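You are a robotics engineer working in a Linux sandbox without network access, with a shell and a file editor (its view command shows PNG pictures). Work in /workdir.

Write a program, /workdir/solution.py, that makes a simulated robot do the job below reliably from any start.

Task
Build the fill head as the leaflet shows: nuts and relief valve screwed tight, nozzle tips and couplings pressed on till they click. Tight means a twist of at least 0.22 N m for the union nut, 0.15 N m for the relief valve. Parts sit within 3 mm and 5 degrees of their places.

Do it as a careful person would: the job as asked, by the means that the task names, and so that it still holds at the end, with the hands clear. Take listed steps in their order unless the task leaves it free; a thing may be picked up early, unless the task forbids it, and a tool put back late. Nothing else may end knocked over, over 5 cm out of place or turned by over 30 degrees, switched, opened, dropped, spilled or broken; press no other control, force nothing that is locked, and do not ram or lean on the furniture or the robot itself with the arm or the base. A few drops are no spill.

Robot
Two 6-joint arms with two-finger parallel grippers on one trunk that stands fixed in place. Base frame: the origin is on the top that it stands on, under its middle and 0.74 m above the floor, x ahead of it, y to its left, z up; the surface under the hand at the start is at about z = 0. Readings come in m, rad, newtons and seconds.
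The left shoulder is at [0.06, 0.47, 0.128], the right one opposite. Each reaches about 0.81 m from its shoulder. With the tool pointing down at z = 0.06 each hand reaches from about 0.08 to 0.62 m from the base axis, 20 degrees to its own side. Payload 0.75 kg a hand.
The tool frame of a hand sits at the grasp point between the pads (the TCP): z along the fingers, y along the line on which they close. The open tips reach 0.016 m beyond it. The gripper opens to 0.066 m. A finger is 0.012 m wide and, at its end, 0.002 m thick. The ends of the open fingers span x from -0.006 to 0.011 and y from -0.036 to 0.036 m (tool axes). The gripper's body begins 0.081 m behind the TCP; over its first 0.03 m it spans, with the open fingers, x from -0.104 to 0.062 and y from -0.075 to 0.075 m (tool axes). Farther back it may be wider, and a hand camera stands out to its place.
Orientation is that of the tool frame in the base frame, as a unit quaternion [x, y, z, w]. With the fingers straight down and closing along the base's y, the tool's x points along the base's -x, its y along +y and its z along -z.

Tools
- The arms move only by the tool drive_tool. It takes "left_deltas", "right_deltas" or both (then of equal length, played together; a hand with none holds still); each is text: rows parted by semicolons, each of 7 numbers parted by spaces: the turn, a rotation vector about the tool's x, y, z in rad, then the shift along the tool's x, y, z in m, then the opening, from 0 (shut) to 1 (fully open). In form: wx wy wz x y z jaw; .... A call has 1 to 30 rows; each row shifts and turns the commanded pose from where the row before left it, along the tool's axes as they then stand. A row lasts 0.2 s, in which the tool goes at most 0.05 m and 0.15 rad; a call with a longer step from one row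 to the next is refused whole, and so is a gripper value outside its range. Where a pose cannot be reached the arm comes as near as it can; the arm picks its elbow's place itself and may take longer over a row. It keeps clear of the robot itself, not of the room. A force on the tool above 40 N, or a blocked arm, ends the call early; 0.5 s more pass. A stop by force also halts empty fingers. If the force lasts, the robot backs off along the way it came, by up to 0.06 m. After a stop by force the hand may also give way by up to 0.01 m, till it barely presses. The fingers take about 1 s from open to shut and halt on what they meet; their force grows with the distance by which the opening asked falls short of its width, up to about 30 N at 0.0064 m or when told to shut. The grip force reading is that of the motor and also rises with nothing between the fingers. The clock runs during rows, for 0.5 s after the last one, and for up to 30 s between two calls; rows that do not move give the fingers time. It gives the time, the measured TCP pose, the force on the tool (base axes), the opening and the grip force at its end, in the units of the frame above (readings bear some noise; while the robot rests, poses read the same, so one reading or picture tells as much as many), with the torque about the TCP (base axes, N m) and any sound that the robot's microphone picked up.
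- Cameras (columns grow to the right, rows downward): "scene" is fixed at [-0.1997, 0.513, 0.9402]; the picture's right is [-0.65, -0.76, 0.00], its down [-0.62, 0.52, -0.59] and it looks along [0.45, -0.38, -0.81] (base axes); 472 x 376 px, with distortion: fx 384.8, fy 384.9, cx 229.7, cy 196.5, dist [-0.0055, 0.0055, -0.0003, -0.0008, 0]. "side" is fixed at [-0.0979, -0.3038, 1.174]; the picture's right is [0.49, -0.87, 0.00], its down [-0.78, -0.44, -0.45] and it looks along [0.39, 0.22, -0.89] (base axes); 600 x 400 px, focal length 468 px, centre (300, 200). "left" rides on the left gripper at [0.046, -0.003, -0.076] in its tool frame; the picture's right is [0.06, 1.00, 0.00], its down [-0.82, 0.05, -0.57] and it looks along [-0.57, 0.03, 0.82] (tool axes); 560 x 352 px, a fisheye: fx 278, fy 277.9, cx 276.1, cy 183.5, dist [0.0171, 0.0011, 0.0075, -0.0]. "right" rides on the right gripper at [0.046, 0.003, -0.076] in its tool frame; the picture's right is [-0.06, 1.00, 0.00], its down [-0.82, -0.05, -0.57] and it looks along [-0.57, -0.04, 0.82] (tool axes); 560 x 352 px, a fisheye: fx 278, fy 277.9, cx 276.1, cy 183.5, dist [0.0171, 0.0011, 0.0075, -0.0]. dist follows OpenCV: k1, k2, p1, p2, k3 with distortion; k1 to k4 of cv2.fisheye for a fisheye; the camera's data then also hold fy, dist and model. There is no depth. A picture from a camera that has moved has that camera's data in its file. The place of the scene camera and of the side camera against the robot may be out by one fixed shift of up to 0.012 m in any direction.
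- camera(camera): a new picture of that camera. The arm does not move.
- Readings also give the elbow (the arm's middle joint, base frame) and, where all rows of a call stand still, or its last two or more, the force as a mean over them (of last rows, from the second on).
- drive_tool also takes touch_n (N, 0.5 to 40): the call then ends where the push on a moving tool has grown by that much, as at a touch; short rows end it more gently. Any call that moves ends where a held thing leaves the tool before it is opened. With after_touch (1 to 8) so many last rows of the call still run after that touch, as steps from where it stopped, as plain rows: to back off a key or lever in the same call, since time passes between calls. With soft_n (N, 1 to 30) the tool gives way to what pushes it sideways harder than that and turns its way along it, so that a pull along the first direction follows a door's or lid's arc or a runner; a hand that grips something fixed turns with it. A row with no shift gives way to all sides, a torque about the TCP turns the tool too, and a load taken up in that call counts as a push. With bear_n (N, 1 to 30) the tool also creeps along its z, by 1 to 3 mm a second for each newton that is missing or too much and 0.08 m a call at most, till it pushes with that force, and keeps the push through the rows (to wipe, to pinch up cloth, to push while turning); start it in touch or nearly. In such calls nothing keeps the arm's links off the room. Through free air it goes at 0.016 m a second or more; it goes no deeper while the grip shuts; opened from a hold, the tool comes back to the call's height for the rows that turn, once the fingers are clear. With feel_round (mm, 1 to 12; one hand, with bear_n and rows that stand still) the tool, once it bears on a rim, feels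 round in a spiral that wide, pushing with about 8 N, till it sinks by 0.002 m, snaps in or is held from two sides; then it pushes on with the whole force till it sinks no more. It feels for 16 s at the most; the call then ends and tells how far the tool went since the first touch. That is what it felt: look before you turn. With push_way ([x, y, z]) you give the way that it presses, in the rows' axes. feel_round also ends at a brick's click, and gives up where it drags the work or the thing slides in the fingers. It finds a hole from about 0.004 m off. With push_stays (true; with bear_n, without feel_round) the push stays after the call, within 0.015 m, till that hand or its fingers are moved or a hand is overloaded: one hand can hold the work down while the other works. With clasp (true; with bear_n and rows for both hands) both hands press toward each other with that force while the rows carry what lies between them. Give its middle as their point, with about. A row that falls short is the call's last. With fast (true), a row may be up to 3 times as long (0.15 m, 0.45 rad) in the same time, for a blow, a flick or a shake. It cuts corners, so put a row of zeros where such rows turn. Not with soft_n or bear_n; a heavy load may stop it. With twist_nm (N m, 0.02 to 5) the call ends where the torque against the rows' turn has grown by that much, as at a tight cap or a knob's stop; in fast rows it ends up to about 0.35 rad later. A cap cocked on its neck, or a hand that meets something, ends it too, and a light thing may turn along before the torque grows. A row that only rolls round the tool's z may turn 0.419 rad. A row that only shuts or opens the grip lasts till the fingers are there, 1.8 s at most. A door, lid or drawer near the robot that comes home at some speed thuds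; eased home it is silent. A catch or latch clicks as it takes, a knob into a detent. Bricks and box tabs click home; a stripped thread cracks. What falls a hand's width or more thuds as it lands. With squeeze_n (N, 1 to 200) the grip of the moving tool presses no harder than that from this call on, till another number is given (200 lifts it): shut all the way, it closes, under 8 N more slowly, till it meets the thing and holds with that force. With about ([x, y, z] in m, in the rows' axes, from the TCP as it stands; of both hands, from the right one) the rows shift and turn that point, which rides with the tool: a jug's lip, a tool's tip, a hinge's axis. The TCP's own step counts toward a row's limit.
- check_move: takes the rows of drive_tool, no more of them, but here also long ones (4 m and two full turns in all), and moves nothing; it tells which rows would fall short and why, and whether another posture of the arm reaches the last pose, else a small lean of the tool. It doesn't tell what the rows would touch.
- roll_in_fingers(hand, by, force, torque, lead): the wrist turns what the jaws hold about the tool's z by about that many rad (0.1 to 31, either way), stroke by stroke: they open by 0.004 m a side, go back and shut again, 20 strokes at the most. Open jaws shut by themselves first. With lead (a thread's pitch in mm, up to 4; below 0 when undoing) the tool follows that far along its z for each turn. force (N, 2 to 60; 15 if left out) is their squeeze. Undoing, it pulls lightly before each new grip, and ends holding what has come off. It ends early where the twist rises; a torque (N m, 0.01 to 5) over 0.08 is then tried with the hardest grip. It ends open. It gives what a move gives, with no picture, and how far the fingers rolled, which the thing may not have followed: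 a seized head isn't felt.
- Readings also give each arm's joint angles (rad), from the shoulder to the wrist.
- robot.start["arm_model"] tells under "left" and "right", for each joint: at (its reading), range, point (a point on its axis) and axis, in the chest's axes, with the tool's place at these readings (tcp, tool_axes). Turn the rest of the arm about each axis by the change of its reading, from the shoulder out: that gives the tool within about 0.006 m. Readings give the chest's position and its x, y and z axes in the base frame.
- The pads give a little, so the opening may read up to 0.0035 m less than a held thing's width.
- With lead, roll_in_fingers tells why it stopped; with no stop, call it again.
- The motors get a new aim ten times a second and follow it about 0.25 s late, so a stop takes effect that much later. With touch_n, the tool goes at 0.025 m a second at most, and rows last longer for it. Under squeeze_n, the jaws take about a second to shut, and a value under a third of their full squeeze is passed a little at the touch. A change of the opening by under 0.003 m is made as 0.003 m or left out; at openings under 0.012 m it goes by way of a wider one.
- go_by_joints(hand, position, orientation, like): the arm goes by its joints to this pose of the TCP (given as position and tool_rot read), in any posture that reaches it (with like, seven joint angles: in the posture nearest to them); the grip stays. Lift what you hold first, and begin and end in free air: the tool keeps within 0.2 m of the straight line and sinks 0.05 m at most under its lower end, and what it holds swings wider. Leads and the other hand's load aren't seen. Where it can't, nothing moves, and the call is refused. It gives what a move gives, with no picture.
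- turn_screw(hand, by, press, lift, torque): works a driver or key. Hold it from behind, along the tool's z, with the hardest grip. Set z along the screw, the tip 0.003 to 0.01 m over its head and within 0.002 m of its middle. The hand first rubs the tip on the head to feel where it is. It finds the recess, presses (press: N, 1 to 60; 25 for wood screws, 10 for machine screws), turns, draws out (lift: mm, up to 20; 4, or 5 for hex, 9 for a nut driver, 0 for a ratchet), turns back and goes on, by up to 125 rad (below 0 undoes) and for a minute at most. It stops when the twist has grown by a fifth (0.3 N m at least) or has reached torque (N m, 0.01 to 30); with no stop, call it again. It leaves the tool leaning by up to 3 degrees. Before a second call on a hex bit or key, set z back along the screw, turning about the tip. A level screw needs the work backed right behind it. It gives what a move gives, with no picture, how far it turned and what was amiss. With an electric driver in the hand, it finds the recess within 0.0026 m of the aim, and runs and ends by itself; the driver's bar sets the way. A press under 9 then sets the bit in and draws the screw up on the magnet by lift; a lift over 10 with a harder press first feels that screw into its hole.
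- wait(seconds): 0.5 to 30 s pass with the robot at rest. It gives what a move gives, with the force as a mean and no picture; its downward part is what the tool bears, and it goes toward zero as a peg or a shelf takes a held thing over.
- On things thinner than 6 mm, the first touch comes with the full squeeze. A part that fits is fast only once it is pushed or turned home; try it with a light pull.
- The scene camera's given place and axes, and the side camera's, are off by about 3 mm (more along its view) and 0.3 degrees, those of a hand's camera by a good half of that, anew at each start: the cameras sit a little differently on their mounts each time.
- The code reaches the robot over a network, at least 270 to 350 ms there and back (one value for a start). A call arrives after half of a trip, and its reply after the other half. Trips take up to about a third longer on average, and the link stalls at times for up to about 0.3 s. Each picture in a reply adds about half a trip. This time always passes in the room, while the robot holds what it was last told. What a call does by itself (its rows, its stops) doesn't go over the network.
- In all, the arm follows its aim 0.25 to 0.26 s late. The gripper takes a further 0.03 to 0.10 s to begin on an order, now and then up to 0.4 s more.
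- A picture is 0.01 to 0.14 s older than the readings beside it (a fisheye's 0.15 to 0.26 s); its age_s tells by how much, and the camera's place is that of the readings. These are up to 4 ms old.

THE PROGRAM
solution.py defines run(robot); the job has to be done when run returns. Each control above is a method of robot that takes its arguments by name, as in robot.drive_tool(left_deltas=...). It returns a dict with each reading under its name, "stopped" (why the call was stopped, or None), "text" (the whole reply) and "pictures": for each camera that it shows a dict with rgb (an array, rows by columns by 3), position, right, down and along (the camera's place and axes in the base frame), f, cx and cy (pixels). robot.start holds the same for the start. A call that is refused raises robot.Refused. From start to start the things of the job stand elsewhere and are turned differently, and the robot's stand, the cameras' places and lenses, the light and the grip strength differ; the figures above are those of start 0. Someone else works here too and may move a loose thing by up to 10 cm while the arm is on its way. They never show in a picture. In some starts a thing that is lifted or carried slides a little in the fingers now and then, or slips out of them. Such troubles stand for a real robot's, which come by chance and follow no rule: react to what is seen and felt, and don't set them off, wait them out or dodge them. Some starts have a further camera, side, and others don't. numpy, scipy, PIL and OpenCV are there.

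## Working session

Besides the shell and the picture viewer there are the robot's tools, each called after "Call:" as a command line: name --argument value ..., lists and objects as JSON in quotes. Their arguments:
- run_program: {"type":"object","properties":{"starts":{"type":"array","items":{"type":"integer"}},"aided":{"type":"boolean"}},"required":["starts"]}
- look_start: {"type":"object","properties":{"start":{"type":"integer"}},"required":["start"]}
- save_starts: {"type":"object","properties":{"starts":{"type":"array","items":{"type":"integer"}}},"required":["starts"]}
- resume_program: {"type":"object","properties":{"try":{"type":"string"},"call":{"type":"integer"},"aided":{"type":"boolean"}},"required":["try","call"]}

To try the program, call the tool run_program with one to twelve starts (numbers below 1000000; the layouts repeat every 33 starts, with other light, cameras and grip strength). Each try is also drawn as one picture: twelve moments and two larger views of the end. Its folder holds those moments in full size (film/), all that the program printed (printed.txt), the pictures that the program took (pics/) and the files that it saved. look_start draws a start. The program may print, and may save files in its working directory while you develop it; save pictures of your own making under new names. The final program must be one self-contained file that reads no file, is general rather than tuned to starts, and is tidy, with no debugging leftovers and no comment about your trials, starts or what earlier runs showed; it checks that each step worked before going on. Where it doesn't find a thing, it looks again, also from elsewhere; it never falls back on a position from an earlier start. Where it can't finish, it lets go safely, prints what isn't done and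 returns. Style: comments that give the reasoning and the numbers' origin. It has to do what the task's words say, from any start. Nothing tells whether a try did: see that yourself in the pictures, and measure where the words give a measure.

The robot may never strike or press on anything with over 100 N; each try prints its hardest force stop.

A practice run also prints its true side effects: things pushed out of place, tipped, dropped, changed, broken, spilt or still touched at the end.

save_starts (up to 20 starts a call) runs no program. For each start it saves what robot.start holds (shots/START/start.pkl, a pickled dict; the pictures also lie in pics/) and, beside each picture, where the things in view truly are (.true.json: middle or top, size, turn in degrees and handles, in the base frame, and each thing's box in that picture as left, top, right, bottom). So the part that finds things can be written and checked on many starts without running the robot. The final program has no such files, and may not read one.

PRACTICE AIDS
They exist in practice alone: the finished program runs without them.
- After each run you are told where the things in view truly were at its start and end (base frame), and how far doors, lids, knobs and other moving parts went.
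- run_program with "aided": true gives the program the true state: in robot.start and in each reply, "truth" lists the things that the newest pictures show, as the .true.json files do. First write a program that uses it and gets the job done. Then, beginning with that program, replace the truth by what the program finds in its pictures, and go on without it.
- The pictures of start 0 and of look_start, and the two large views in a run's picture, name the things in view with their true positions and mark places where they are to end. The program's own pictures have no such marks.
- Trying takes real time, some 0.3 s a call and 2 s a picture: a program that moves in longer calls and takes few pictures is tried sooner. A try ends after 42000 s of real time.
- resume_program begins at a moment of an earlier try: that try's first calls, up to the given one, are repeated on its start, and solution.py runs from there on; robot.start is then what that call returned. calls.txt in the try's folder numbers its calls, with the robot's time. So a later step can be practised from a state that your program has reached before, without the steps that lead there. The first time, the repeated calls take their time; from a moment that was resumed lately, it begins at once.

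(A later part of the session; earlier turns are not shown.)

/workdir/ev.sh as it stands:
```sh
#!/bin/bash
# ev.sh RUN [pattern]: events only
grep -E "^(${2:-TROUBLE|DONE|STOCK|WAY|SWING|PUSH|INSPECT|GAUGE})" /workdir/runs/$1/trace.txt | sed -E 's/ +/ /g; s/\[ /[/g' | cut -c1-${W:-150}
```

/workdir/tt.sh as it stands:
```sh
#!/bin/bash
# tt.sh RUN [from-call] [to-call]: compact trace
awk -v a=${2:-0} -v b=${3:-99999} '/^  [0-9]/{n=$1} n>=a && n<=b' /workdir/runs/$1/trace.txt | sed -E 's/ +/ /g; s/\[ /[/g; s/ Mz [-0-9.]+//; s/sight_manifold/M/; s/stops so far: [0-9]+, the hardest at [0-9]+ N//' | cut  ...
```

```bash
cd /workdir; ./ev.sh 051_start54 'DROP|WAY|TROUBLE|STOCK|DONE|===|   part fill' | tail -42; grep -n -i "stopped\|force" runs/051_start54/trace.txt | cut -c1-260 | head
```

```text
DONE fill tube 3 417 918s cpu 67 mem 421
=== checkpoint 417 fill tube 3
WAY fill tube 2 [301. 36. 51.] NONE
WAY fill tube 2 [444. -98. 8.] r-106(3.9+3.6) > l62(4.5+3.3)
WAY fill tube 2 [301. 36. 51.] NONE
WAY fill tube 2 [100. -223. 8.] l62(4.7+3.3)
DROP [345.9 -49.5 65.7]
TROUBLE the fill tube has slipped out of the fingers < fall insert fit bring step
=== checkpoint 489 trouble
STOCK 566 1179s cpu 82 mem 421 views 151..186 missing [] rack 1 leaflet 2
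 part fill tube [301. 36. 50.] tilt 92 shade 1.57
 part fill tube [424. 9. 8.] tilt 92 shade 1.72
WAY fill tube 2 [301. 36. 50.] NONE
WAY fill tube 2 [424. 9. 8.] l-62(4.4+3.5)
DONE fill tube 2 665 1334s cpu 88 mem 421
=== checkpoint 665 fill tube 2
WAY fill tube 1 [301. 36. 50.] NONE
WAY removal fill tube [301. 36. 50.] ('left', '81/0/0.5', '2.5', array([140., 184.]))
WAY fill tube 1 [135. 242. 8.] l62(7.0+4.2)
TROUBLE the fingers didn't close on the fill tube < take bring step run <module>
=== checkpoint 721 trouble
TROUBLE the fill tube 1 isn't seen on its seat < gauge inspect recover run <module>
STOCK 803 1575s cpu 104 mem 421 views 210..245 missing [] rack 1 leaflet 2
 part fill tube [132. 240. 7.] tilt 93 shade 1.57
WAY fill tube 1 [132. 240. 7.] l62(8.2+5.2)
DROP [132.1 183.2 45.8]
TROUBLE the fill tube has slipped out of the fingers < fall insert fit bring step
=== checkpoint 826 trouble
STOCK 903 1785s cpu 117 mem 421 views 248..283 missing [] rack 1 leaflet 2
 part fill tube [170. 241. 7.] tilt 93 shade 1.67
WAY fill tube 1 [170. 241. 7.] l52(6.7+3.3)
TROUBLE the fingers didn't close on the fill tube < take bring step run <module>
=== checkpoint 925 trouble
STOCK 1001 1988s cpu 141 mem 455 views 285..320 missing ['fill tube'] rack 1 leaflet 2
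STOCK 1075 2178s cpu 170 mem 517 views 285..356 missing ['fill tube'] rack 1 leaflet 2
STOCK 1149 2376s cpu 202 mem 622 views 285..392 missing ['fill tube'] rack 1 leaflet 2
TROUBLE there is no fill tube that a hand can bring < next_leg bring step run <module>
=== checkpoint 1149 trouble
STOCK 1223 2568s cpu 225 mem 622 views 393..428 missing ['fill tube'] rack 1 leaflet 2
STOCK 1298 2760s cpu 254 mem 622 views 393..464 missing ['fill tube'] rack 1 leaflet 2
STOCK 1370 2952s cpu 287 mem 624 views 393..499 missing ['fill tube'] rack 1 leaflet 2
TROUBLE there is no fill tube that a hand can bring < next_leg bring step run <module>
1711:  721 1388s l [137 273  17] off [0. 0. 0.] w19.6 g0 F [-6 21 28] Mz 0.11 stopped in row 1 (left hand): the force on the tool passed its limit at 62 N (the readings are from after the stop); the commanded pose is now the measured one
1949:  820 1598s l [136 271  19] off [0. 0. 0.] w21.6 g0 F [3 1 3] Mz -0.22 stopped in row 2 (left hand): the force on the tool passed its limit at 53 N (the readings are from after the stop); the commanded pose is now the measured one
2190:  925 1811s l [168 275  19] off [0. 0. 0.] w20.0 g0 F [-6 19 24] Mz 0.15 stopped in row 1 (left hand): the force on the tool passed its limit at 76 N (the readings are from after the stop); the commanded pose is now the measured one
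```

```bash
cd /workdir; cat src/70_job.py
```

```text
# --------------------------------------------------------------------------
# The job.
# --------------------------------------------------------------------------

class Job(Fitter):
    ATTEMPTS = 8

    def get_ready(self):
        for arm in self.arms:
            arm.synchronise()
        for arm in self.arms:
            self.park(self.other(arm))
            self.calibrate(arm)
        self.survey()

    def bring(self, seat):
        """Bring a part to the seat, planning anew wherever it has been set down on the way."""
        for _ in range(8):
            part, (_, start, take, goal, give) = self.next_leg(seat)
            try:
                self.take(part, take, start.rise)
                if goal.seat is seat:
                    return self.fit(give, goal)
                self.put_down(give, goal)
            except Trouble:
                self.failures[part.shape, take.arm, take.style] += 1
                raise
        raise Trouble("the " + seat.kind.name + " gets no nearer to its seat")

    def fit(self, hold, station):
        arm, seat = hold.arm, station.seat
        arm.clicked = seat.clicked = False
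        self.insert(hold, station)
        if seat.pressed:
            self.push(arm, seat, self.over(hold, 0), arm.grip[:3, 3])
        seat.part = self.let_go(hold, "fitted")
        if seat.pressed:    # the pads may have slid down the part, and would hide it
            seat.part.pose = self.seat_pose(seat, seat.rest * (not seat.clicked))
            self.glide(arm, self.over(hold, 10 * MM))
        self.gauge(arm, seat)
        self.back_out(arm)

    def step(self, seat):
        if not seat.part:
            self.bring(seat)
        if seat.twist:
            self.screw(seat)
        elif seat.pressed and (not seat.clicked or self.seat_height(seat) > 1.5 * MM):
            self.press(seat)
        # Heights are gauged to about 0.5 mm, and the task allows 3 mm.
        if self.seat_height(seat) > 2 * MM:
            raise Trouble("the " + seat.name + " is stuck above its seat")
        seat.part.pose, seat.done = self.seat_pose(seat), True

    def clear_hands(self):
        """Get both hands out of the work and empty, setting down what they hold."""
        for arm in self.arms:
            self.back_out(arm)
            if arm.held:
                style = arm.style if arm.style.share else Style(np.arctan2(arm.grip[0, 2], -arm.grip[2, 2]))
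                stops = self.stops(arm.held, Space(self.bodies([arm.held])), [*arm.held.shape.rests, 0])
                stops = (stop for stop in stops if stop.hold(arm, style))
                # A place that has come to nothing is passed over the next time.
                stop = next(islice(stops, self.failures[arm.held], None), None)
                self.failures[arm.held] += 1
                if not stop:
                    raise Trouble("no place to set the " + arm.held.shape.name + " down")
                self.put_down(stop.hold(arm, style), stop)

    def recover(self, seat):
        """Find out how things stand after a step has gone wrong."""
        self.clear_hands()
        self.gone += [part for part in self.parts if part.state == "lost"]
        self.parts = [part for part in self.parts if part.state != "lost"]
        if not (seat.begun and (seat.part or seat.kind in self.missing()) and self.inspect(seat)):
            seat.begun = False
            self.survey()

    def assemble(self):
        for seat in self.seats:
            for attempt in range(self.ATTEMPTS):
                try:
                    if attempt:
                        self.recover(seat)
                    self.step(seat)
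                    break
                except Trouble as trouble:
                    print(f"{seat.name}: {trouble}")
            else:
                return

    def release(self, arm):
        """With no place to bring a part to, lower it where the hand is till it bears, and let go."""
        if arm.held:
            tool = arm.above = arm.tool()
            lowest = apply(tool @ arm.grip, arm.held.shape.skin)[:, 2].min()
            hold = Hold(0, arm, arm.style, arm.grip, shifted(tool, -lowest * Z), arm.width, arm.width + 8 * MM)
            self.sink(hold, 0)
            self.let_go(hold, "lost")

    def finish(self):
        for attempt in range(4):
            try:
                for arm in self.arms if attempt > 1 else ():
                    self.release(arm)
                self.clear_hands()
                for arm in self.arms:
                    self.park(arm)
                return
            except Trouble as trouble:
                print(trouble)


def run(robot):
    job = Job(robot)
    try:
        job.get_ready()
        job.assemble()
    except (Trouble, robot.Refused) as trouble:
        print(trouble)
    job.finish()
    left = [seat.name for seat in job.seats if not seat.done]
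    print("Not done: " + ", ".join(left) if left else "The fill head is complete.")
```

```bash
cd /workdir; W=170 ./tt.sh 051_start54 700 722 | tail -50; cat src/60_hands.py
```

```text
 700 1368s l [138 240 21] off [-1.1 -1.4 0. ] w21.4 g0 F [0 0 -1] 
 701 1370s l [139 238 62] off [0.6 -1.7 1. ] w21.4 g0 F [0 -2 -7] 
 v206 M n0 sh0.00 q0.00 d [0. 0. 0.] ax [0. 0. 0.]
 v206 fit_of n34 sh0.69 q0.50 d [-8.1 4.6 -3. ] ax [2.4 -0. 0.3]
 v206 fit_of n0 sh0.00 q0.10 d [0.4 -0.2 -0. ] ax [0. 0.1 0. ]
 v206 fit_of n5 sh0.13 q0.20 d [5. -17.6 -0. ] ax [-17.6 18.9 -0.1]
 v206 fit_of n9 sh0.20 q0.21 d [-0.1 2.1 -0.6] ax [-0.1 0.1 0.2]
 v206 fit_of n34 sh0.69 q0.50 d [-8.1 4.6 -3. ] ax [2.4 -0. 0.3]
 v206 fit_of n11 sh0.22 q0.28 d [-16.2 0.8 -1. ] ax [10. 4.6 0.3]
 v206 fit_of n6 sh0.21 q0.27 d [-7.5 -12.3 -0.1] ax [17.4 18.7 0.1]
 v206 fit_of n0 sh0.00 q0.10 d [-0.3 -0.3 -0. ] ax [0. 0.6 0. ]
 v206 fit_of n3 sh0.04 q0.12 d [2.3 2.4 0.3] ax [0.8 -1.3 -0. ]
 v206 fit_of n24 sh0.60 q0.56 d [-32.2 13.8 -0.9] ax [26.9 -7.6 -0.3]
 v206 fit_of n29 sh0.58 q0.53 d [-2.9 0.4 -1.1] ax [-2.6 0.1 -0.5]
 v206 fit_of n26 sh0.57 q0.54 d [23.4 9.7 -0.4] ax [-30.3 -7.6 0.2]
 v206 fit_of n8 sh0.20 q0.24 d [12. 21.2 0.2] ax [-18. -19.1 0.1]
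 ask True -2
 ask True -2
 ask True -5
 ask True -5
 ask True 2
 ask True 2
 ask True 11
 ask True 11
 ask True 7
 ask True 7
 ask True 2
 ask True 2
WAY fill tube 1 [135. 242. 8.] l62(7.0+4.2)
 715 1379s l [138 278 55] off [1.3 1.3 -0.8] w21.4 g0 F [4 -6 0] 
 v207 M n0 sh0.00 q0.00 d [0. 0. 0.] ax [0. 0. 0.]
 v207 fit_of n78 sh0.87 q0.72 d [0.3 -2.3 -1.6] ax [-0.3 0. 0.5]
 717 1382s l [135 273 21] off [-1.9 -0.7 0.8] w21.4 g0 F [2 2 5] 
 718 1384s l [138 274 19] off [0.7 0.9 -0.9] w21.4 g0 F [1 1 4] 
 719 1385s l [137 273 20] off [-0.1 -0.2 -0. ] w21.4 g0 F [2 1 4] 
 720 1386s l [137 274 18] off [0. 0.3 1.4] w22.3 g2 F [-5 21 25] 
 721 1388s l [137 273 17] off [0. 0. 0.] w19.6 g0 F [-6 21 28] stopped in row 1 (left hand): the force on the tool passed its limit at 62 N (the readings are from after t
TROUBLE the fingers didn't close on the fill tube < take bring step run <module>
=== checkpoint 721 trouble
 722 1389s l [136 274 18] off [-0.6 0.4 0.3] w22.5 g0 F [-1 0 0]
# --------------------------------------------------------------------------
# Taking parts up and setting them down.
# --------------------------------------------------------------------------

FULL_SQUEEZE = 200
# A free hand stays up to 5 mm above its aim. Aimed this far below, it bears with about 12 N.
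BEARING = 7.5 * MM


class Hands(Planner):
    def line(self, arm, start, end):
        """The joints along a straight move of the tool; None if some of it is out of reach."""
        move = to_twist(invert(start) @ end)
        count = 1 + int(norm(move[3:]) / (20 * MM) + norm(move[:3]) / 0.2)
        path = [arm.joints_for(start @ from_twist(move * (k + 1) / count)) for k in range(count)]
        return None if any(q is None for q in path) else path

    def glide(self, arm, end, step=12 * MM, **options):
        path = self.line(arm, arm.tool(arm.aim), end)
        if path is None:
            raise Trouble("out of the " + arm.side + " arm's reach")
        return arm.follow(path, step=step, **options)

    def go_to(self, arm, tool):
        q = arm.joints_for(tool)
        if q is None:
            raise Trouble("out of the " + arm.side + " arm's reach")
        self.park(self.other(arm))
        self.travel(arm, q)
        arm.above = tool

    def open_to(self, arm, opening):
        """Have the fingers open this wide before the next move, and whenever they have to back out."""
        arm.opening, arm.jaw = opening, opening / FULL_OPENING

    def back_out(self, arm):
        """Go straight up to the height from which the hand came down."""
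        if not arm.held and arm.width < arm.opening - 2 * MM:
            arm.set_jaw(arm.opening)
        if arm.above is not None:
            above, arm.above, tool = arm.above, None, arm.tool()
            straight = shifted(tool, max(above[2, 3] - tool[2, 3], 0) * Z)
            self.glide(arm, straight if self.line(arm, tool, straight) else above)

    def sight_held(self, arm, view, doubt=0.1):
        """Fit the held part in the picture: firm in the pads, sunk in them by its weight, or swung round.

        doubt is 1 for a new grip. A small part's distance and lean show only weakly, so a slip
        is believed only if it explains clearly more of the picture.
        """
        kind, carry = arm.held.shape, carry_over(invert(arm.grip) @ frame(at=PAD))
        fingers = [Body(hull, frame()) for hull in hand_hulls(round(arm.width / MM) + 2)[:2]]
        edges = unhidden(lambda eye: kind.edges(eye, kind is TUBE), arm.grip, fingers, 0.3 * MM)
        # Behind a tube's flange, a port's bright rim would be taken for it.
        mask = view.without(view.lit, view.cover([body.skin() for body in self.plate if body.shape is PORT and kind is TUBE]))
        play = spread(0.012, 0.02, 0.012, 1.2 * MM, 0.4 * MM, 1.2 * MM)
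        down = np.r_[0, 0, 0, arm.tool()[2, :3] * [8 * MM, 0, 8 * MM]]
        spreads = doubt ** 2 * play, play / 4 + np.outer(down, down), spread(0.01, 0.15, 0.01, 4 * MM, 0.3 * MM, 4 * MM)
        firm, sunk, swung = (Fit(view, invert(view.mount) @ arm.grip, carry @ each @ carry.T, edges, mask) for each in spreads)
        slid = swung if swung.quality > sunk.quality + 0.05 else sunk
        if slid.quality > firm.quality + 0.15 and slid.share > 0.4:
            arm.grip = view.mount @ slid.pose
        elif doubt == 1 and firm.share > 0.5:
            arm.grip = view.mount @ firm.pose

    def take(self, part, hold, rise):
        arm, kind, expected = hold.arm, part.shape, part.pose
        self.open_to(arm, hold.opening)
        self.go_to(arm, shifted(hold.tool, rise * Z))
        self.sight_loose(arm, part, 2.5 * MM)
        # The hand follows the part's shift and, if it lies on its side, its turn.
        waists = [apply(pose, kind.waist * Z) for pose in (expected, part.pose)]
        turn = (heading(part.pose[:3, 2]) - heading(expected[:3, 2])) * (abs(expected[2, 2]) < 0.9)
        tool = frame(rot_z(turn), waists[1]) @ frame(at=-waists[0]) @ hold.tool
        self.glide(arm, shifted(tool, 4 * MM * Z))
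        arm.home_in(shifted(tool, 4 * MM * Z), within=0.8 * MM)
        self.glide(arm, tool, free=False)
        arm.set_jaw(0, squeeze_n=FULL_SQUEEZE)
        # The pads give by up to 3.5 mm. A part that is pinched askew may swing round to any width.
        if not (3 * MM if hold.style.share else hold.width - 4.5 * MM) < arm.width < hold.width + 1.5 * MM:
            part.state = "lost"
            raise Trouble("the fingers didn't close on the " + kind.name)
        arm.held, arm.style, part.state = part, hold.style, "held"
        arm.grip = invert(arm.tool()) @ tool @ hold.grip
        arm.grip[1, 3] = hold.grip[1, 3]
        self.glide(arm, shifted(tool, rise * Z))
        self.sight_held(arm, arm.look(), 1)

    def over(self, hold, height):
        """The tool's pose that has the held part at this height over where the hold was to put it."""
        grip = hold.arm.grip
        swing = Rotation.align_vectors([grip[:3, 2]], [hold.grip[:3, 2]])[0].as_matrix()
        return shifted(hold.tool @ hold.grip, height * Z) @ invert(frame(swing @ hold.grip[:3, :3], grip[:3, 3]))

    def height(self, hold, q=None):
        """How far the held part's foot is over where the hold was to put it."""
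        return (hold.arm.tool(q) @ hold.arm.grip - hold.tool @ hold.grip)[2, 3]

    def hover(self, hold, height, aside=0):
        """Bring the held part's foot right over its place, by the manifold in the hand's pictures."""
        arm = hold.arm
        self.glide(arm, shifted(self.over(hold, height), aside))
        for _ in range(3):
            self.sight_held(arm, self.sight_manifold(arm))
            tool = shifted(self.over(hold, height), aside)
            miss = norm(arm.miss(tool, arm.grip[:3, 3])[:2])
            arm.home_in(tool, arm.grip[:3, 3])
            if miss < 1.5 * MM:
                break

    def sink(self, hold, height, aside=0):
        """Go down step by step, till the part's foot is at this height or bears on something."""
        arm, top, free = hold.arm, self.height(hold), max(hold.arm.thrust, 3)
        while (now := self.height(hold)) > height + 1 * MM:
            # Rims come near the start and the end of the way; between them it is quicker.
            stride = np.clip(min(top - now - 20 * MM, now - height - 20 * MM), 0, 25 * MM)
            aim = max(now - BEARING - stride, height - 0.5 * BEARING)
            if not self.glide(arm, shifted(self.over(hold, aim), aside), step=7 * MM, free=False):
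                break
            # Pushed hard against a rim, a part would creep on by sliding between the pads.
            if now - self.height(hold) < (2.5 if arm.thrust > free + 11 else 0.7) * MM:
                break

    def gauge(self, arm, seat):
        """How high a part stands over its seat, by a picture from close by."""
        part, view = seat.part, self.sight_manifold(arm)
        pose = self.seat_pose(seat, self.seat_height(seat))
        near = [b for b in self.bodies([part, *self.plate]) if b.distance(part.middle()[None])[0] < 0.12]
        fit = Fit(view, invert(view.pose) @ pose, spread(0.02, 0.02, 0.01, 0.7 * MM, 0.7 * MM, 3 * MM),
                  unhidden(part.shape.edges, pose, near))
        # A tube that topples between the fingers stays on the same line in the picture, so more of it has to fit.
        if fit.share < (0.57 if seat.kind is TUBE else 0.4):
            raise Trouble("the " + seat.name + " isn't seen on its seat")
        part.pose = view.pose @ fit.pose
        return self.seat_height(seat)

    def seat_height(self, seat):
        return (seat.part.pose - self.seat_pose(seat))[2, 3]

    def let_go(self, hold, state):
        arm, part = hold.arm, hold.arm.held
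        part.pose, part.state, arm.held = arm.tool() @ arm.grip, state, None
        arm.opening = hold.opening
        arm.set_jaw(hold.opening)
        return part

    def lay_down(self, hold, station):
        arm = hold.arm
        self.go_to(arm, self.over(hold, station.rise))
        self.sight_held(arm, self.sight_manifold(arm))
        self.glide(arm, self.over(hold, 4 * MM))
        self.sink(hold, -1 * MM)
        part = self.let_go(hold, "loose")
        self.back_out(arm)
        part.pose = station.pose
        self.sight_loose(arm, part, 4 * MM)

    def insert(self, hold, station):
        """Bring the held part down on its seat, as far as it goes without force."""
        arm, seat = hold.arm, station.seat
        floor = (self.seat_pose(seat) - station.pose)[2, 3]
        self.go_to(arm, self.over(hold, station.rise))
        seat.begun = True
        # The chamfers catch a part from about 1.7 mm off; failing that, places round about are tried.
        for attempt, radius in enumerate([0] * 2 + [1.3 * MM] * 3 + [2.4 * MM] * 5):
            aside = rot_z(attempt * 2.4) @ X * radius
            self.hover(hold, floor + seat.entry + 5 * MM, aside)
            self.sink(hold, max(floor + seat.rest, 0), aside)
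            # It is on if it has come down nearer to where it rests than to where it enters.
            if self.height(hold) < floor + seat.rest + np.clip((seat.entry - seat.rest) / 2, 3 * MM, 5 * MM):
                return
            # Bearing on the rim may have shifted it in the fingers.
            self.glide(arm, self.over(hold, floor + seat.entry + 5 * MM))
            self.sight_held(arm, arm.look(), 1)
        raise Trouble("the " + seat.name + " doesn't go on")

    def put_down(self, hold, station):
        """Leave the held part at a stop."""
        if not station.seat:
            return self.lay_down(hold, station)
        self.insert(hold, station)
        self.let_go(hold, "loose").pose = station.pose
        self.back_out(hold.arm)
```

```bash
cd /workdir; python fv.py 051_start54 206 209; cat fv.py
```

```text
# fv.py RUN i j ...: views with the manifold model (green) and the held part (red)
from off import *
run=sys.argv[1]; L=views(run); c=load(run); ims=[]
for i in map(int,sys.argv[2:]):
    e=L[i]; v=mkview(e); k=1.5; im=cv2.resize(v.rgb.astype(np.uint8),None,fx=k,fy=k,interpolation=cv2.INTER_CUBIC)
    eye=apply(invert(c.manifold),v.pose[:3,3]); dots(im,v.pixels(apply(c.manifold,manifold_edges(eye)[:,:3])),(0,255,0),1,k)
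    if e['kind']:
        K=next(x for x in (TUBE,NUT,BELL,TIP,VALVE,COUPLING) if x.name==e['kind']); P=v.pose@invert(v.mount)@e['grip']; dots(im,v.pixels(apply(P,K.edges(apply(invert(P),v.pose[:3,3]))[:,:3])),(255,0,0),1,k)
    ims.append(im)
util.save('m',util.grid(ims,2))
```

View /workdir/v/m.png

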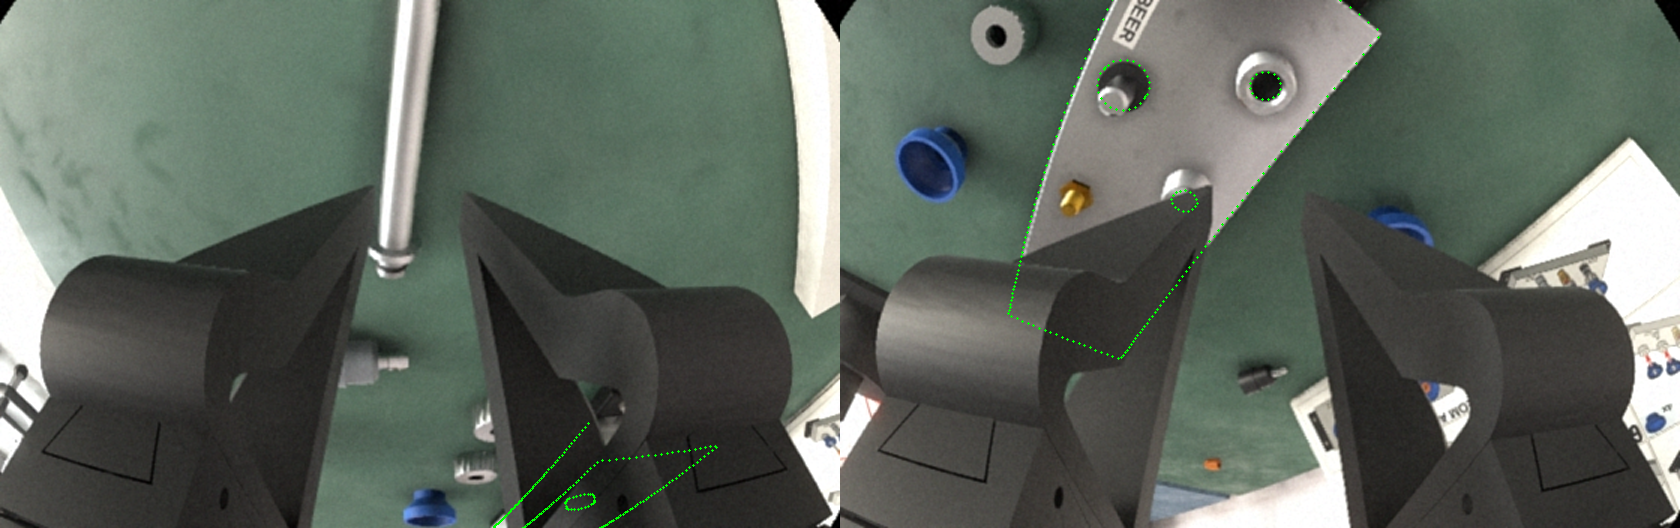

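View /workdir/runs/051_start54/film.png

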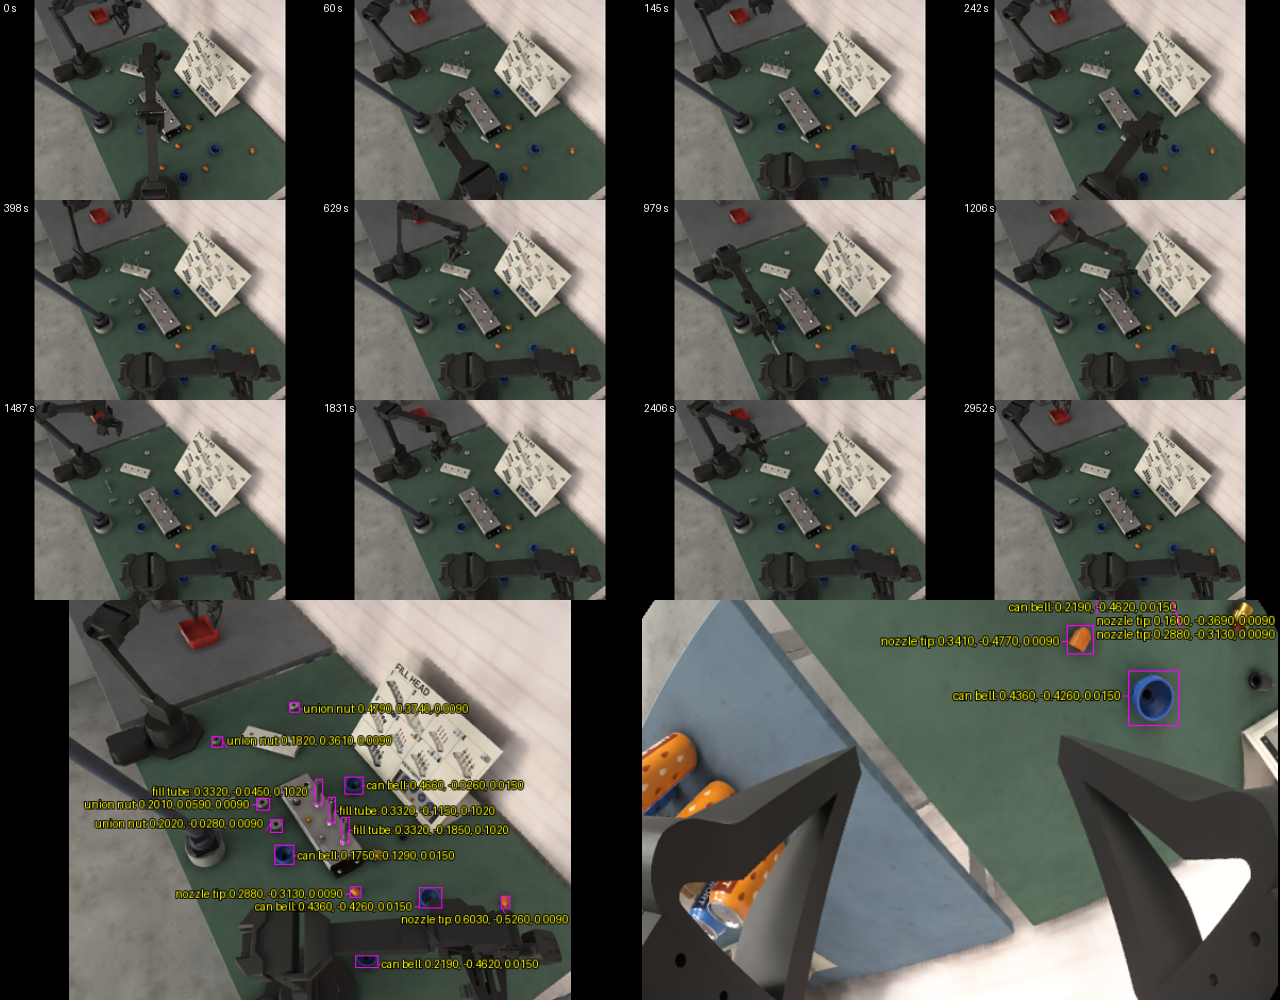

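```bash
cd /workdir; grep -H "passed its limit" runs/04[5-9]*/trace.txt runs/05*/trace.txt | sed -E 's/runs\///; s/\/trace.txt//; s/ +/ /g; s/stopped in row ([0-9]+).*limit at ([0-9]+) N.*/row \1 \2N/' | awk '{n=$NF; sub("N","",n); if (n+0>=46) print}' | cut -c1-150; echo; grep -c "passed its limit" runs/04[5-9]*/trace.txt runs/05*/trace.txt | awk -F: '{s+=$2} END {print s}'; cat src/40_arm.py
```

```text
051_start29: 606 1365s r [ 342 -340 17] off [0. 0. 0.] w22.0 g1 F [-5 -1 7] Mz -0.02 row 2 48N
051_start54: 721 1388s l [137 273 17] off [0. 0. 0.] w19.6 g0 F [-6 21 28] Mz 0.11 row 1 62N
051_start54: 820 1598s l [136 271 19] off [0. 0. 0.] w21.6 g0 F [3 1 3] Mz -0.22 row 2 53N
051_start54: 925 1811s l [168 275 19] off [0. 0. 0.] w20.0 g0 F [-6 19 24] Mz 0.15 row 1 76N

24
# --------------------------------------------------------------------------
# The arms. Joints: waist, shoulder, elbow, forearm roll, wrist pitch, tool roll.
# --------------------------------------------------------------------------

# Link lengths from robot.start["arm_model"].
UPPER_ARM, FOREARM, HAND = np.array([0.05955, 0, 0.3]), 0.3, 0.1997
# Inside the joints' ranges, and away from the stretched elbow and the straight wrist.
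LOWEST = np.array([-2.95, -1.65, 0.37, -2.85, 0.25, -2.9])
HIGHEST = np.array([2.95, 1.21, 3.0, 2.85, 2.17, 2.9])
# N m / rad, from the readings of force against the joints' deflections.
STIFFNESS = np.array([43, 265, 227, 10.4, 37, 10.4])
POINTING_DOWN = np.diag([-1.0, 1, -1])
# The robot keeps a hand well away from its arm's base. Probed with check_move, that is as if each of these
# points of the tool (x, y, z, distance) had to keep its distance from the base's middle, give or take 20 mm.
BERTHS = np.array([(0, 33, -86, 167), (0, -33, -86, 167), (0, 36, -17, 138), (0, -36, -17, 138), (-105, 0, -143, 139)]) * MM
BERTH_DOUBT = 20 * MM


class Trouble(Exception):
    """A step has not worked out; the text says how."""


def tool_turn(azimuth, tilt):
    """Fingers down, then raised by tilt towards the azimuth; the fisheye is then underneath."""
    return rot_z(azimuth) @ rot_y(-tilt) @ POINTING_DOWN


class Arm:
    """One arm: where its tool truly is, and how to get it to a pose in spite of friction.

    The readings differ from the truth by degrees. A Kalman filter, fed by pictures of the
    manifold, learns the reasons: joint offsets, sag under gravity, play in the forearm, the
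    base's place and the camera's mount. A last part holds only near the latest picture.
    """

    OFFSETS, SAG, PLAY, BASE, MOUNT, LOCAL = (slice(0, 6), slice(6, 10), 10, slice(11, 14),
                                              slice(14, 20), slice(20, 26))
    LOCAL_SPREAD = spread(1e-3, 1.5e-3, 2e-3, 5e-3, 4e-3, 3e-3)

    def __init__(self, robot, side):
        self.robot, self.side = robot, side
        self.sign = 1 if side == "left" else -1
        self.shoulder = np.add(robot.start["arm_model"][side]["point"][1], robot.start["chest position"])
        self.clicked = False
        self.read(robot.start)
        self.given_mount = invert(self.forward(self.q)) @ picture_pose(robot.start["pictures"][side])
        self.state = np.zeros(26)
        self.covariance = spread(0.02, 0.02, 0.025, 0.05, 0.05, 0.05, 1.5e-3, 3e-3, 0.01, 0.01, 0.01,
                                 0.008, 0.008, 0.005, *[0.003] * 3, *[0.002] * 3, *[0] * 6)
        self.covariance[self.LOCAL, self.LOCAL] = self.LOCAL_SPREAD
        self.last_look = self.q
        self.command, self.aim, self.direction = self.q, self.q, np.zeros(6)
        self.jaw = self.jaw_sent = 1.0
        self.held = self.grip = self.style = self.table_tint = None
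        # The pose from which the hand last went down to its work, and its opening there.
        self.above, self.opening = None, FULL_OPENING

    # ---- kinematics

    def links(self, q):
        """The frames of upper arm, forearm, forearm's end and tool."""
        upper = frame(rot_z(q[0]) @ rot_y(q[1]), self.shoulder)
        fore = upper @ frame(rot_y(q[2]), UPPER_ARM)
        wrist = fore @ frame(rot_z(q[3]), FOREARM * Z)
        pitch = rot_y(q[4])
        return upper, fore, wrist, wrist @ frame(pitch @ rot_z(q[5]), HAND * pitch[:, 2])

    def forward(self, q):
        return self.links(q)[3]

    def inverse(self, T):
        """The joints for a pose, with the wrist pitched down; None if it is out of reach."""
        wrist = T[:3, 3] - HAND * T[:3, 2] - self.shoulder
        upper, slant = norm(UPPER_ARM), np.arctan2(UPPER_ARM[0], UPPER_ARM[2])
        cosine = (wrist @ wrist - upper ** 2 - FOREARM ** 2) / (2 * upper * FOREARM)
        if abs(cosine) > 1:
            return None
        bend, waist = np.arccos(cosine), heading(wrist)
        lean = np.arctan2(norm(wrist[:2]), wrist[2]) - np.arctan2(FOREARM * np.sin(bend), upper + FOREARM * cosine)
        M = (rot_z(waist) @ rot_y(lean + bend)).T @ T[:3, :3]
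        return np.array([waist, lean - slant, bend + slant, np.arctan2(M[1, 2], M[0, 2]),
                         np.arccos(np.clip(M[2, 2], -1, 1)), np.arctan2(M[2, 1], -M[2, 0])])

    def gravity(self, q):
        """The torque of the arm's own weight on each joint; the masses (kg) are estimates."""
        upper, fore, wrist, tool = self.links(q)
        hand = 0.8 * (apply(tool, [-0.01, 0, -0.1]) - wrist[:3, 3])
        from_elbow = hand + 0.8 * FOREARM * fore[:3, 2] + 0.73 * 0.187 * fore[:3, 2]
        from_shoulder = from_elbow + upper[:3, :3] @ (1.53 * UPPER_ARM + 0.79 * 0.207 * Z)
        moments = np.array([from_shoulder, from_elbow, hand, hand])
        axes = np.array([upper[:3, 1], upper[:3, 1], fore[:3, 2], wrist[:3, 1]])
        return np.r_[0, 9.81 * (moments[:, 0] * axes[:, 1] - moments[:, 1] * axes[:, 0]), 0]

    def berth(self, q):
        """About how much nearer to its base the robot would let the hand come."""
        return (norm(apply(self.forward(q), BERTHS[:, :3]) - [*self.shoulder[:2], 0.03]) - BERTHS[:, 3]).min()

    def allows(self, path):
        """Whether the robot would let the hand go along this path, and 4 mm nearer to the base too."""
        inward = unit((self.shoulder - self.forward(path[-1])[:3, 3]) * [1, 1, 0]) * 4 * MM
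        poses = [self.forward(q) for q in np.linspace(self.command, raised(self, path[0], 0.12, 0), 9)]
        poses += [shifted(self.forward(q + self.lag(q, np.zeros(6))), inward) for q in path]
        return "robot's body" not in self.robot.check_move(**self.rows(steps(poses)))["text"]

    # ---- the true pose

    def nearness(self, q):
        return np.exp(-norm(q - self.last_look) / 0.8)

    def error(self, q, state, torque):
        """True joints minus read ones."""
        error = state[self.OFFSETS] + state[self.LOCAL] * self.nearness(q) + np.r_[0, state[self.SAG], 0] * torque
        error[3] += state[self.PLAY] * np.tanh(torque[3] / 0.05)
        return error

    def tool(self, q=None):
        q = self.q if q is None else q
        return shifted(self.forward(q + self.error(q, self.state, self.gravity(q))), self.state[self.BASE])

    def mount(self):
        return self.given_mount @ from_twist(self.state[self.MOUNT])

    def joints_for(self, T, exact=True):
        """The readings at which the tool truly has this pose; None outside the safe ranges.

        Plans are made without exact, and keep some of the range for later corrections.
        """
        true = self.inverse(shifted(T, -self.state[self.BASE]))
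        if true is None:
            return None
        q = true - self.state[self.OFFSETS]
        for _ in range(2 if exact else 0):
            q = true - self.error(q, self.state, self.gravity(q))
        return q if np.minimum(q - LOWEST, HIGHEST - q).min() > (0 if exact else 0.05) else None

    def look(self):
        """A new picture. The camera's pose comes from the joints: the one sent with it is 1 to 2 mm out."""
        picture = self.robot.camera(camera=self.side)["pictures"][self.side]
        kept = self.nearness(self.q)
        self.state[self.LOCAL] *= kept
        self.covariance[self.LOCAL] *= kept
        self.covariance[:, self.LOCAL] *= kept
        self.covariance[self.LOCAL, self.LOCAL] += (1 - 0.95 * kept ** 2) * self.LOCAL_SPREAD
        self.last_look = self.q
        return View(picture, self.tool() @ self.mount(), self.mount(), self.width, self.table_tint)

    def sensitivity(self, model):
        """How the state moves a model at this pose in the picture, as a twist in its axes."""
        torque = self.gravity(self.q)

        def camera(state):
            tool = shifted(self.forward(self.q + self.error(self.q, state, torque)), state[self.BASE])
            return tool @ self.given_mount @ from_twist(state[self.MOUNT])

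        back = invert(model) @ camera(self.state)
        return np.array([to_twist(back @ invert(camera(self.state + 1e-5 * e)) @ model) / 1e-5
                         for e in np.eye(len(self.state))]).T

    def learn(self, sensitivity, fit):
        """Take in a fit whose guess and spread came from the state by this sensitivity."""
        change, self.covariance = fit.correct(self.covariance, sensitivity)
        self.state = self.state + change

    def learn_mount(self, view):
        """The open fingers show where the camera sits on the hand."""
        sensitivity = np.zeros((6, len(self.state)))
        sensitivity[:, self.MOUNT] = -carry_over(view.mount)
        covariance = sensitivity @ self.covariance @ sensitivity.T + spread(*[1e-3] * 3, *[0.15 * MM] * 3)
        edges = finger_edges(self.width)
        fit = Fit(view, invert(view.mount), covariance, lambda eye: edges, view.lit)
        if fit.share < 0.7:
            return False
        self.learn(sensitivity, fit)
        view.mount, view.pose = self.mount(), self.tool() @ self.mount()
        return True

    # ---- moving

    def read(self, reply):
        self.reply = reply
        turn = Rotation.from_quat(reply[self.side + "_tool_rot"]).as_matrix()
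        q = self.inverse(frame(turn, reply[self.side + "_position"]))
        self.q = self.joint_readings(reply) if q is None else q
        self.width, self.thrust = reply[self.side + "_gripper_width"], reply[self.side + "_force"][2]
        self.clicked |= bool(re.search("heard:.*(snap|click)", reply.get("text", "")))

    def joint_signs(self):
        """The left arm counts its waist and its two rolls the other way round."""
        return np.array([-self.sign, 1, 1, -self.sign, 1, -self.sign])

    def joint_readings(self, reply):
        return np.delete(reply[self.side + "_joint angles"], 2) * self.joint_signs()

    def lag(self, q, direction):
        """Command minus reading for joints that arrive in this direction (from measured steps)."""
        torque = self.gravity(q)
        sag = np.array([0, 3, 7.5, 0, 1, 0]) + np.array([0, 2.8, 0, 8, 5, 0]) * torque
        friction = np.array([2.2, 9.5, 7.5, 2.5, 3.3, 2.8]) + np.array([0, 1.35, 0, 0, 0, 0]) * abs(torque)
        return (direction * friction - sag) * 1e-3

    def yielding(self, q, point):
        """How far (rad) the joints give when this point of the tool presses down with one newton."""
        heights = [apply(self.forward(q + 1e-5 * e), point)[2] for e in np.eye(6)]
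        return (apply(self.forward(q), point)[2] - heights) / 1e-5 / STIFFNESS

    def synchronise(self):
        """Make the robot's commanded pose a known one: rows only tell changes."""
        command = self.q + self.lag(self.q, np.zeros(6))
        T = self.forward(command)
        self.read(self.robot.go_by_joints(
            hand=self.side, position=T[:3, 3].tolist(), orientation=Rotation.from_matrix(T[:3, :3]).as_quat().tolist(),
            like=np.insert(command * self.joint_signs(), 2, 0).tolist()))
        self.command, self.aim, self.direction = command, self.q, np.zeros(6)

    def rows(self, twists):
        return {self.side + "_deltas": ";".join(" ".join(f"{v:.7f}" for v in (*twist, self.jaw)) for twist in twists)}

    def send(self, commands, step=45 * MM, pause=1, **options):
        """Drive the commanded joints through these values, a row going one step at the most."""
        poses, last = [self.forward(self.command)], self.command
        for command in commands:
            count = 1
            while True:
                part = [self.forward(last + (command - last) * (k + 1) / count) for k in range(count)]
                rows = np.array(steps(poses[-1:] + part))
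                excess = max(norm(rows[:, :3]).max() / 0.14, norm(rows[:, 3:]).max() / step,
                             abs(command - last).max() / count / 0.2)
                if excess <= 1:
                    break
                count = max(count + 1, int(count * excess))
            poses, last = poses + part, command
        # A row that only changes the opening lasts till the fingers are there.
        rows = [np.zeros(6)] * int(self.jaw != self.jaw_sent) + steps(poses) + [np.zeros(6)] * pause
        self.jaw_sent = self.jaw
        for first in range(0, len(rows), 30):
            self.read(self.robot.drive_tool(**self.rows(rows[first:first + 30]), **options))
            barred = "out of reach" in self.reply["text"]
            if barred or self.reply["stopped"]:
                # A stop puts the command where the tool is, but keeps most of what held the arm up.
                self.command = self.q + 0.75 * self.lag(self.q, np.zeros(6))
                self.aim, self.direction = self.q, np.zeros(6)
                self.check_load()
                if barred:
                    raise Trouble("the " + self.side + " arm would meet the robot's own body")
                return False
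        self.command = last
        self.check_load()
        return True

    def check_load(self):
        if self.held and self.width < 3 * MM:
            part, self.held = self.held, None
            part.pose, part.state = self.tool() @ self.grip, "lost"
            raise Trouble("the " + part.shape.name + " has slipped out of the fingers")

    def follow(self, path, free=True, load=0, **options):
        """Bring the readings through these joint values; load is what the joints will give by.

        False if the robot stopped the move.
        """
        commands, travel = [], np.ptp([self.aim, *path], axis=0)
        if travel.max() > 0.8:      # in a long move, joints that stand still creep to their command
            self.direction = self.direction * (travel > 0.01)
        for q in path:
            self.direction = np.where(abs(q - self.aim) > 1.2e-3, np.sign(q - self.aim), self.direction)
            self.aim = q
            commands.append(q + self.lag(q, self.direction) + load)
        if not self.send(commands, **options):
            return False
        if free:
            self.trim()
        return True

    def trim(self):
        """Book what a free move has left over as an error in the command, so the next makes up for it.

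        The tool's place drifts slowly, so most of its error stays; its turn mostly scatters.
        """
        aimed, reached = self.forward(self.aim), self.forward(self.q)
        standing = self.inverse(frame(aimed[:3, :3], reached[:3, 3]))
        if standing is not None and norm(reached[:3, 3] - aimed[:3, 3]) < 16 * MM:
            self.command = self.command + 0.7 * (standing - self.aim) + 0.25 * (self.q - standing)

    def miss(self, T, point=(0, 0, 0)):
        """How far a point that rides with the tool is from where this pose would have it."""
        return apply(T, point) - apply(self.tool(), point)

    def home_in(self, T, point=(0, 0, 0), within=0.5 * MM):
        """Come down to the pose again until a point of the tool is that near its place, seen from above.

        Every joint backs off and arrives the way it will go on, so that friction acts alike each time.
        Arrivals still scatter, so a little more is allowed with each try.
        """
        for allowed in within + 0.1 * MM * np.arange(9):
            q, above = self.joints_for(T), self.joints_for(shifted(T, 3 * MM * Z))
            if q is None or above is None or norm(self.miss(T, point) * [1, 1, 0.25]) < allowed:
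                return
            onward = np.where(abs(q - above) > 0.4e-3, np.sign(q - above), np.where(self.direction < 0, -1, 1))
            back = q - onward * np.maximum(abs(q - above), [3e-3, 6e-3, 4e-3, 3e-3, 3e-3, 3e-3])
            self.follow([back, back, q])

    def set_jaw(self, width, **options):
        self.jaw = float(np.clip(width / FULL_OPENING, 0, 1))
        self.send([], **options)
```

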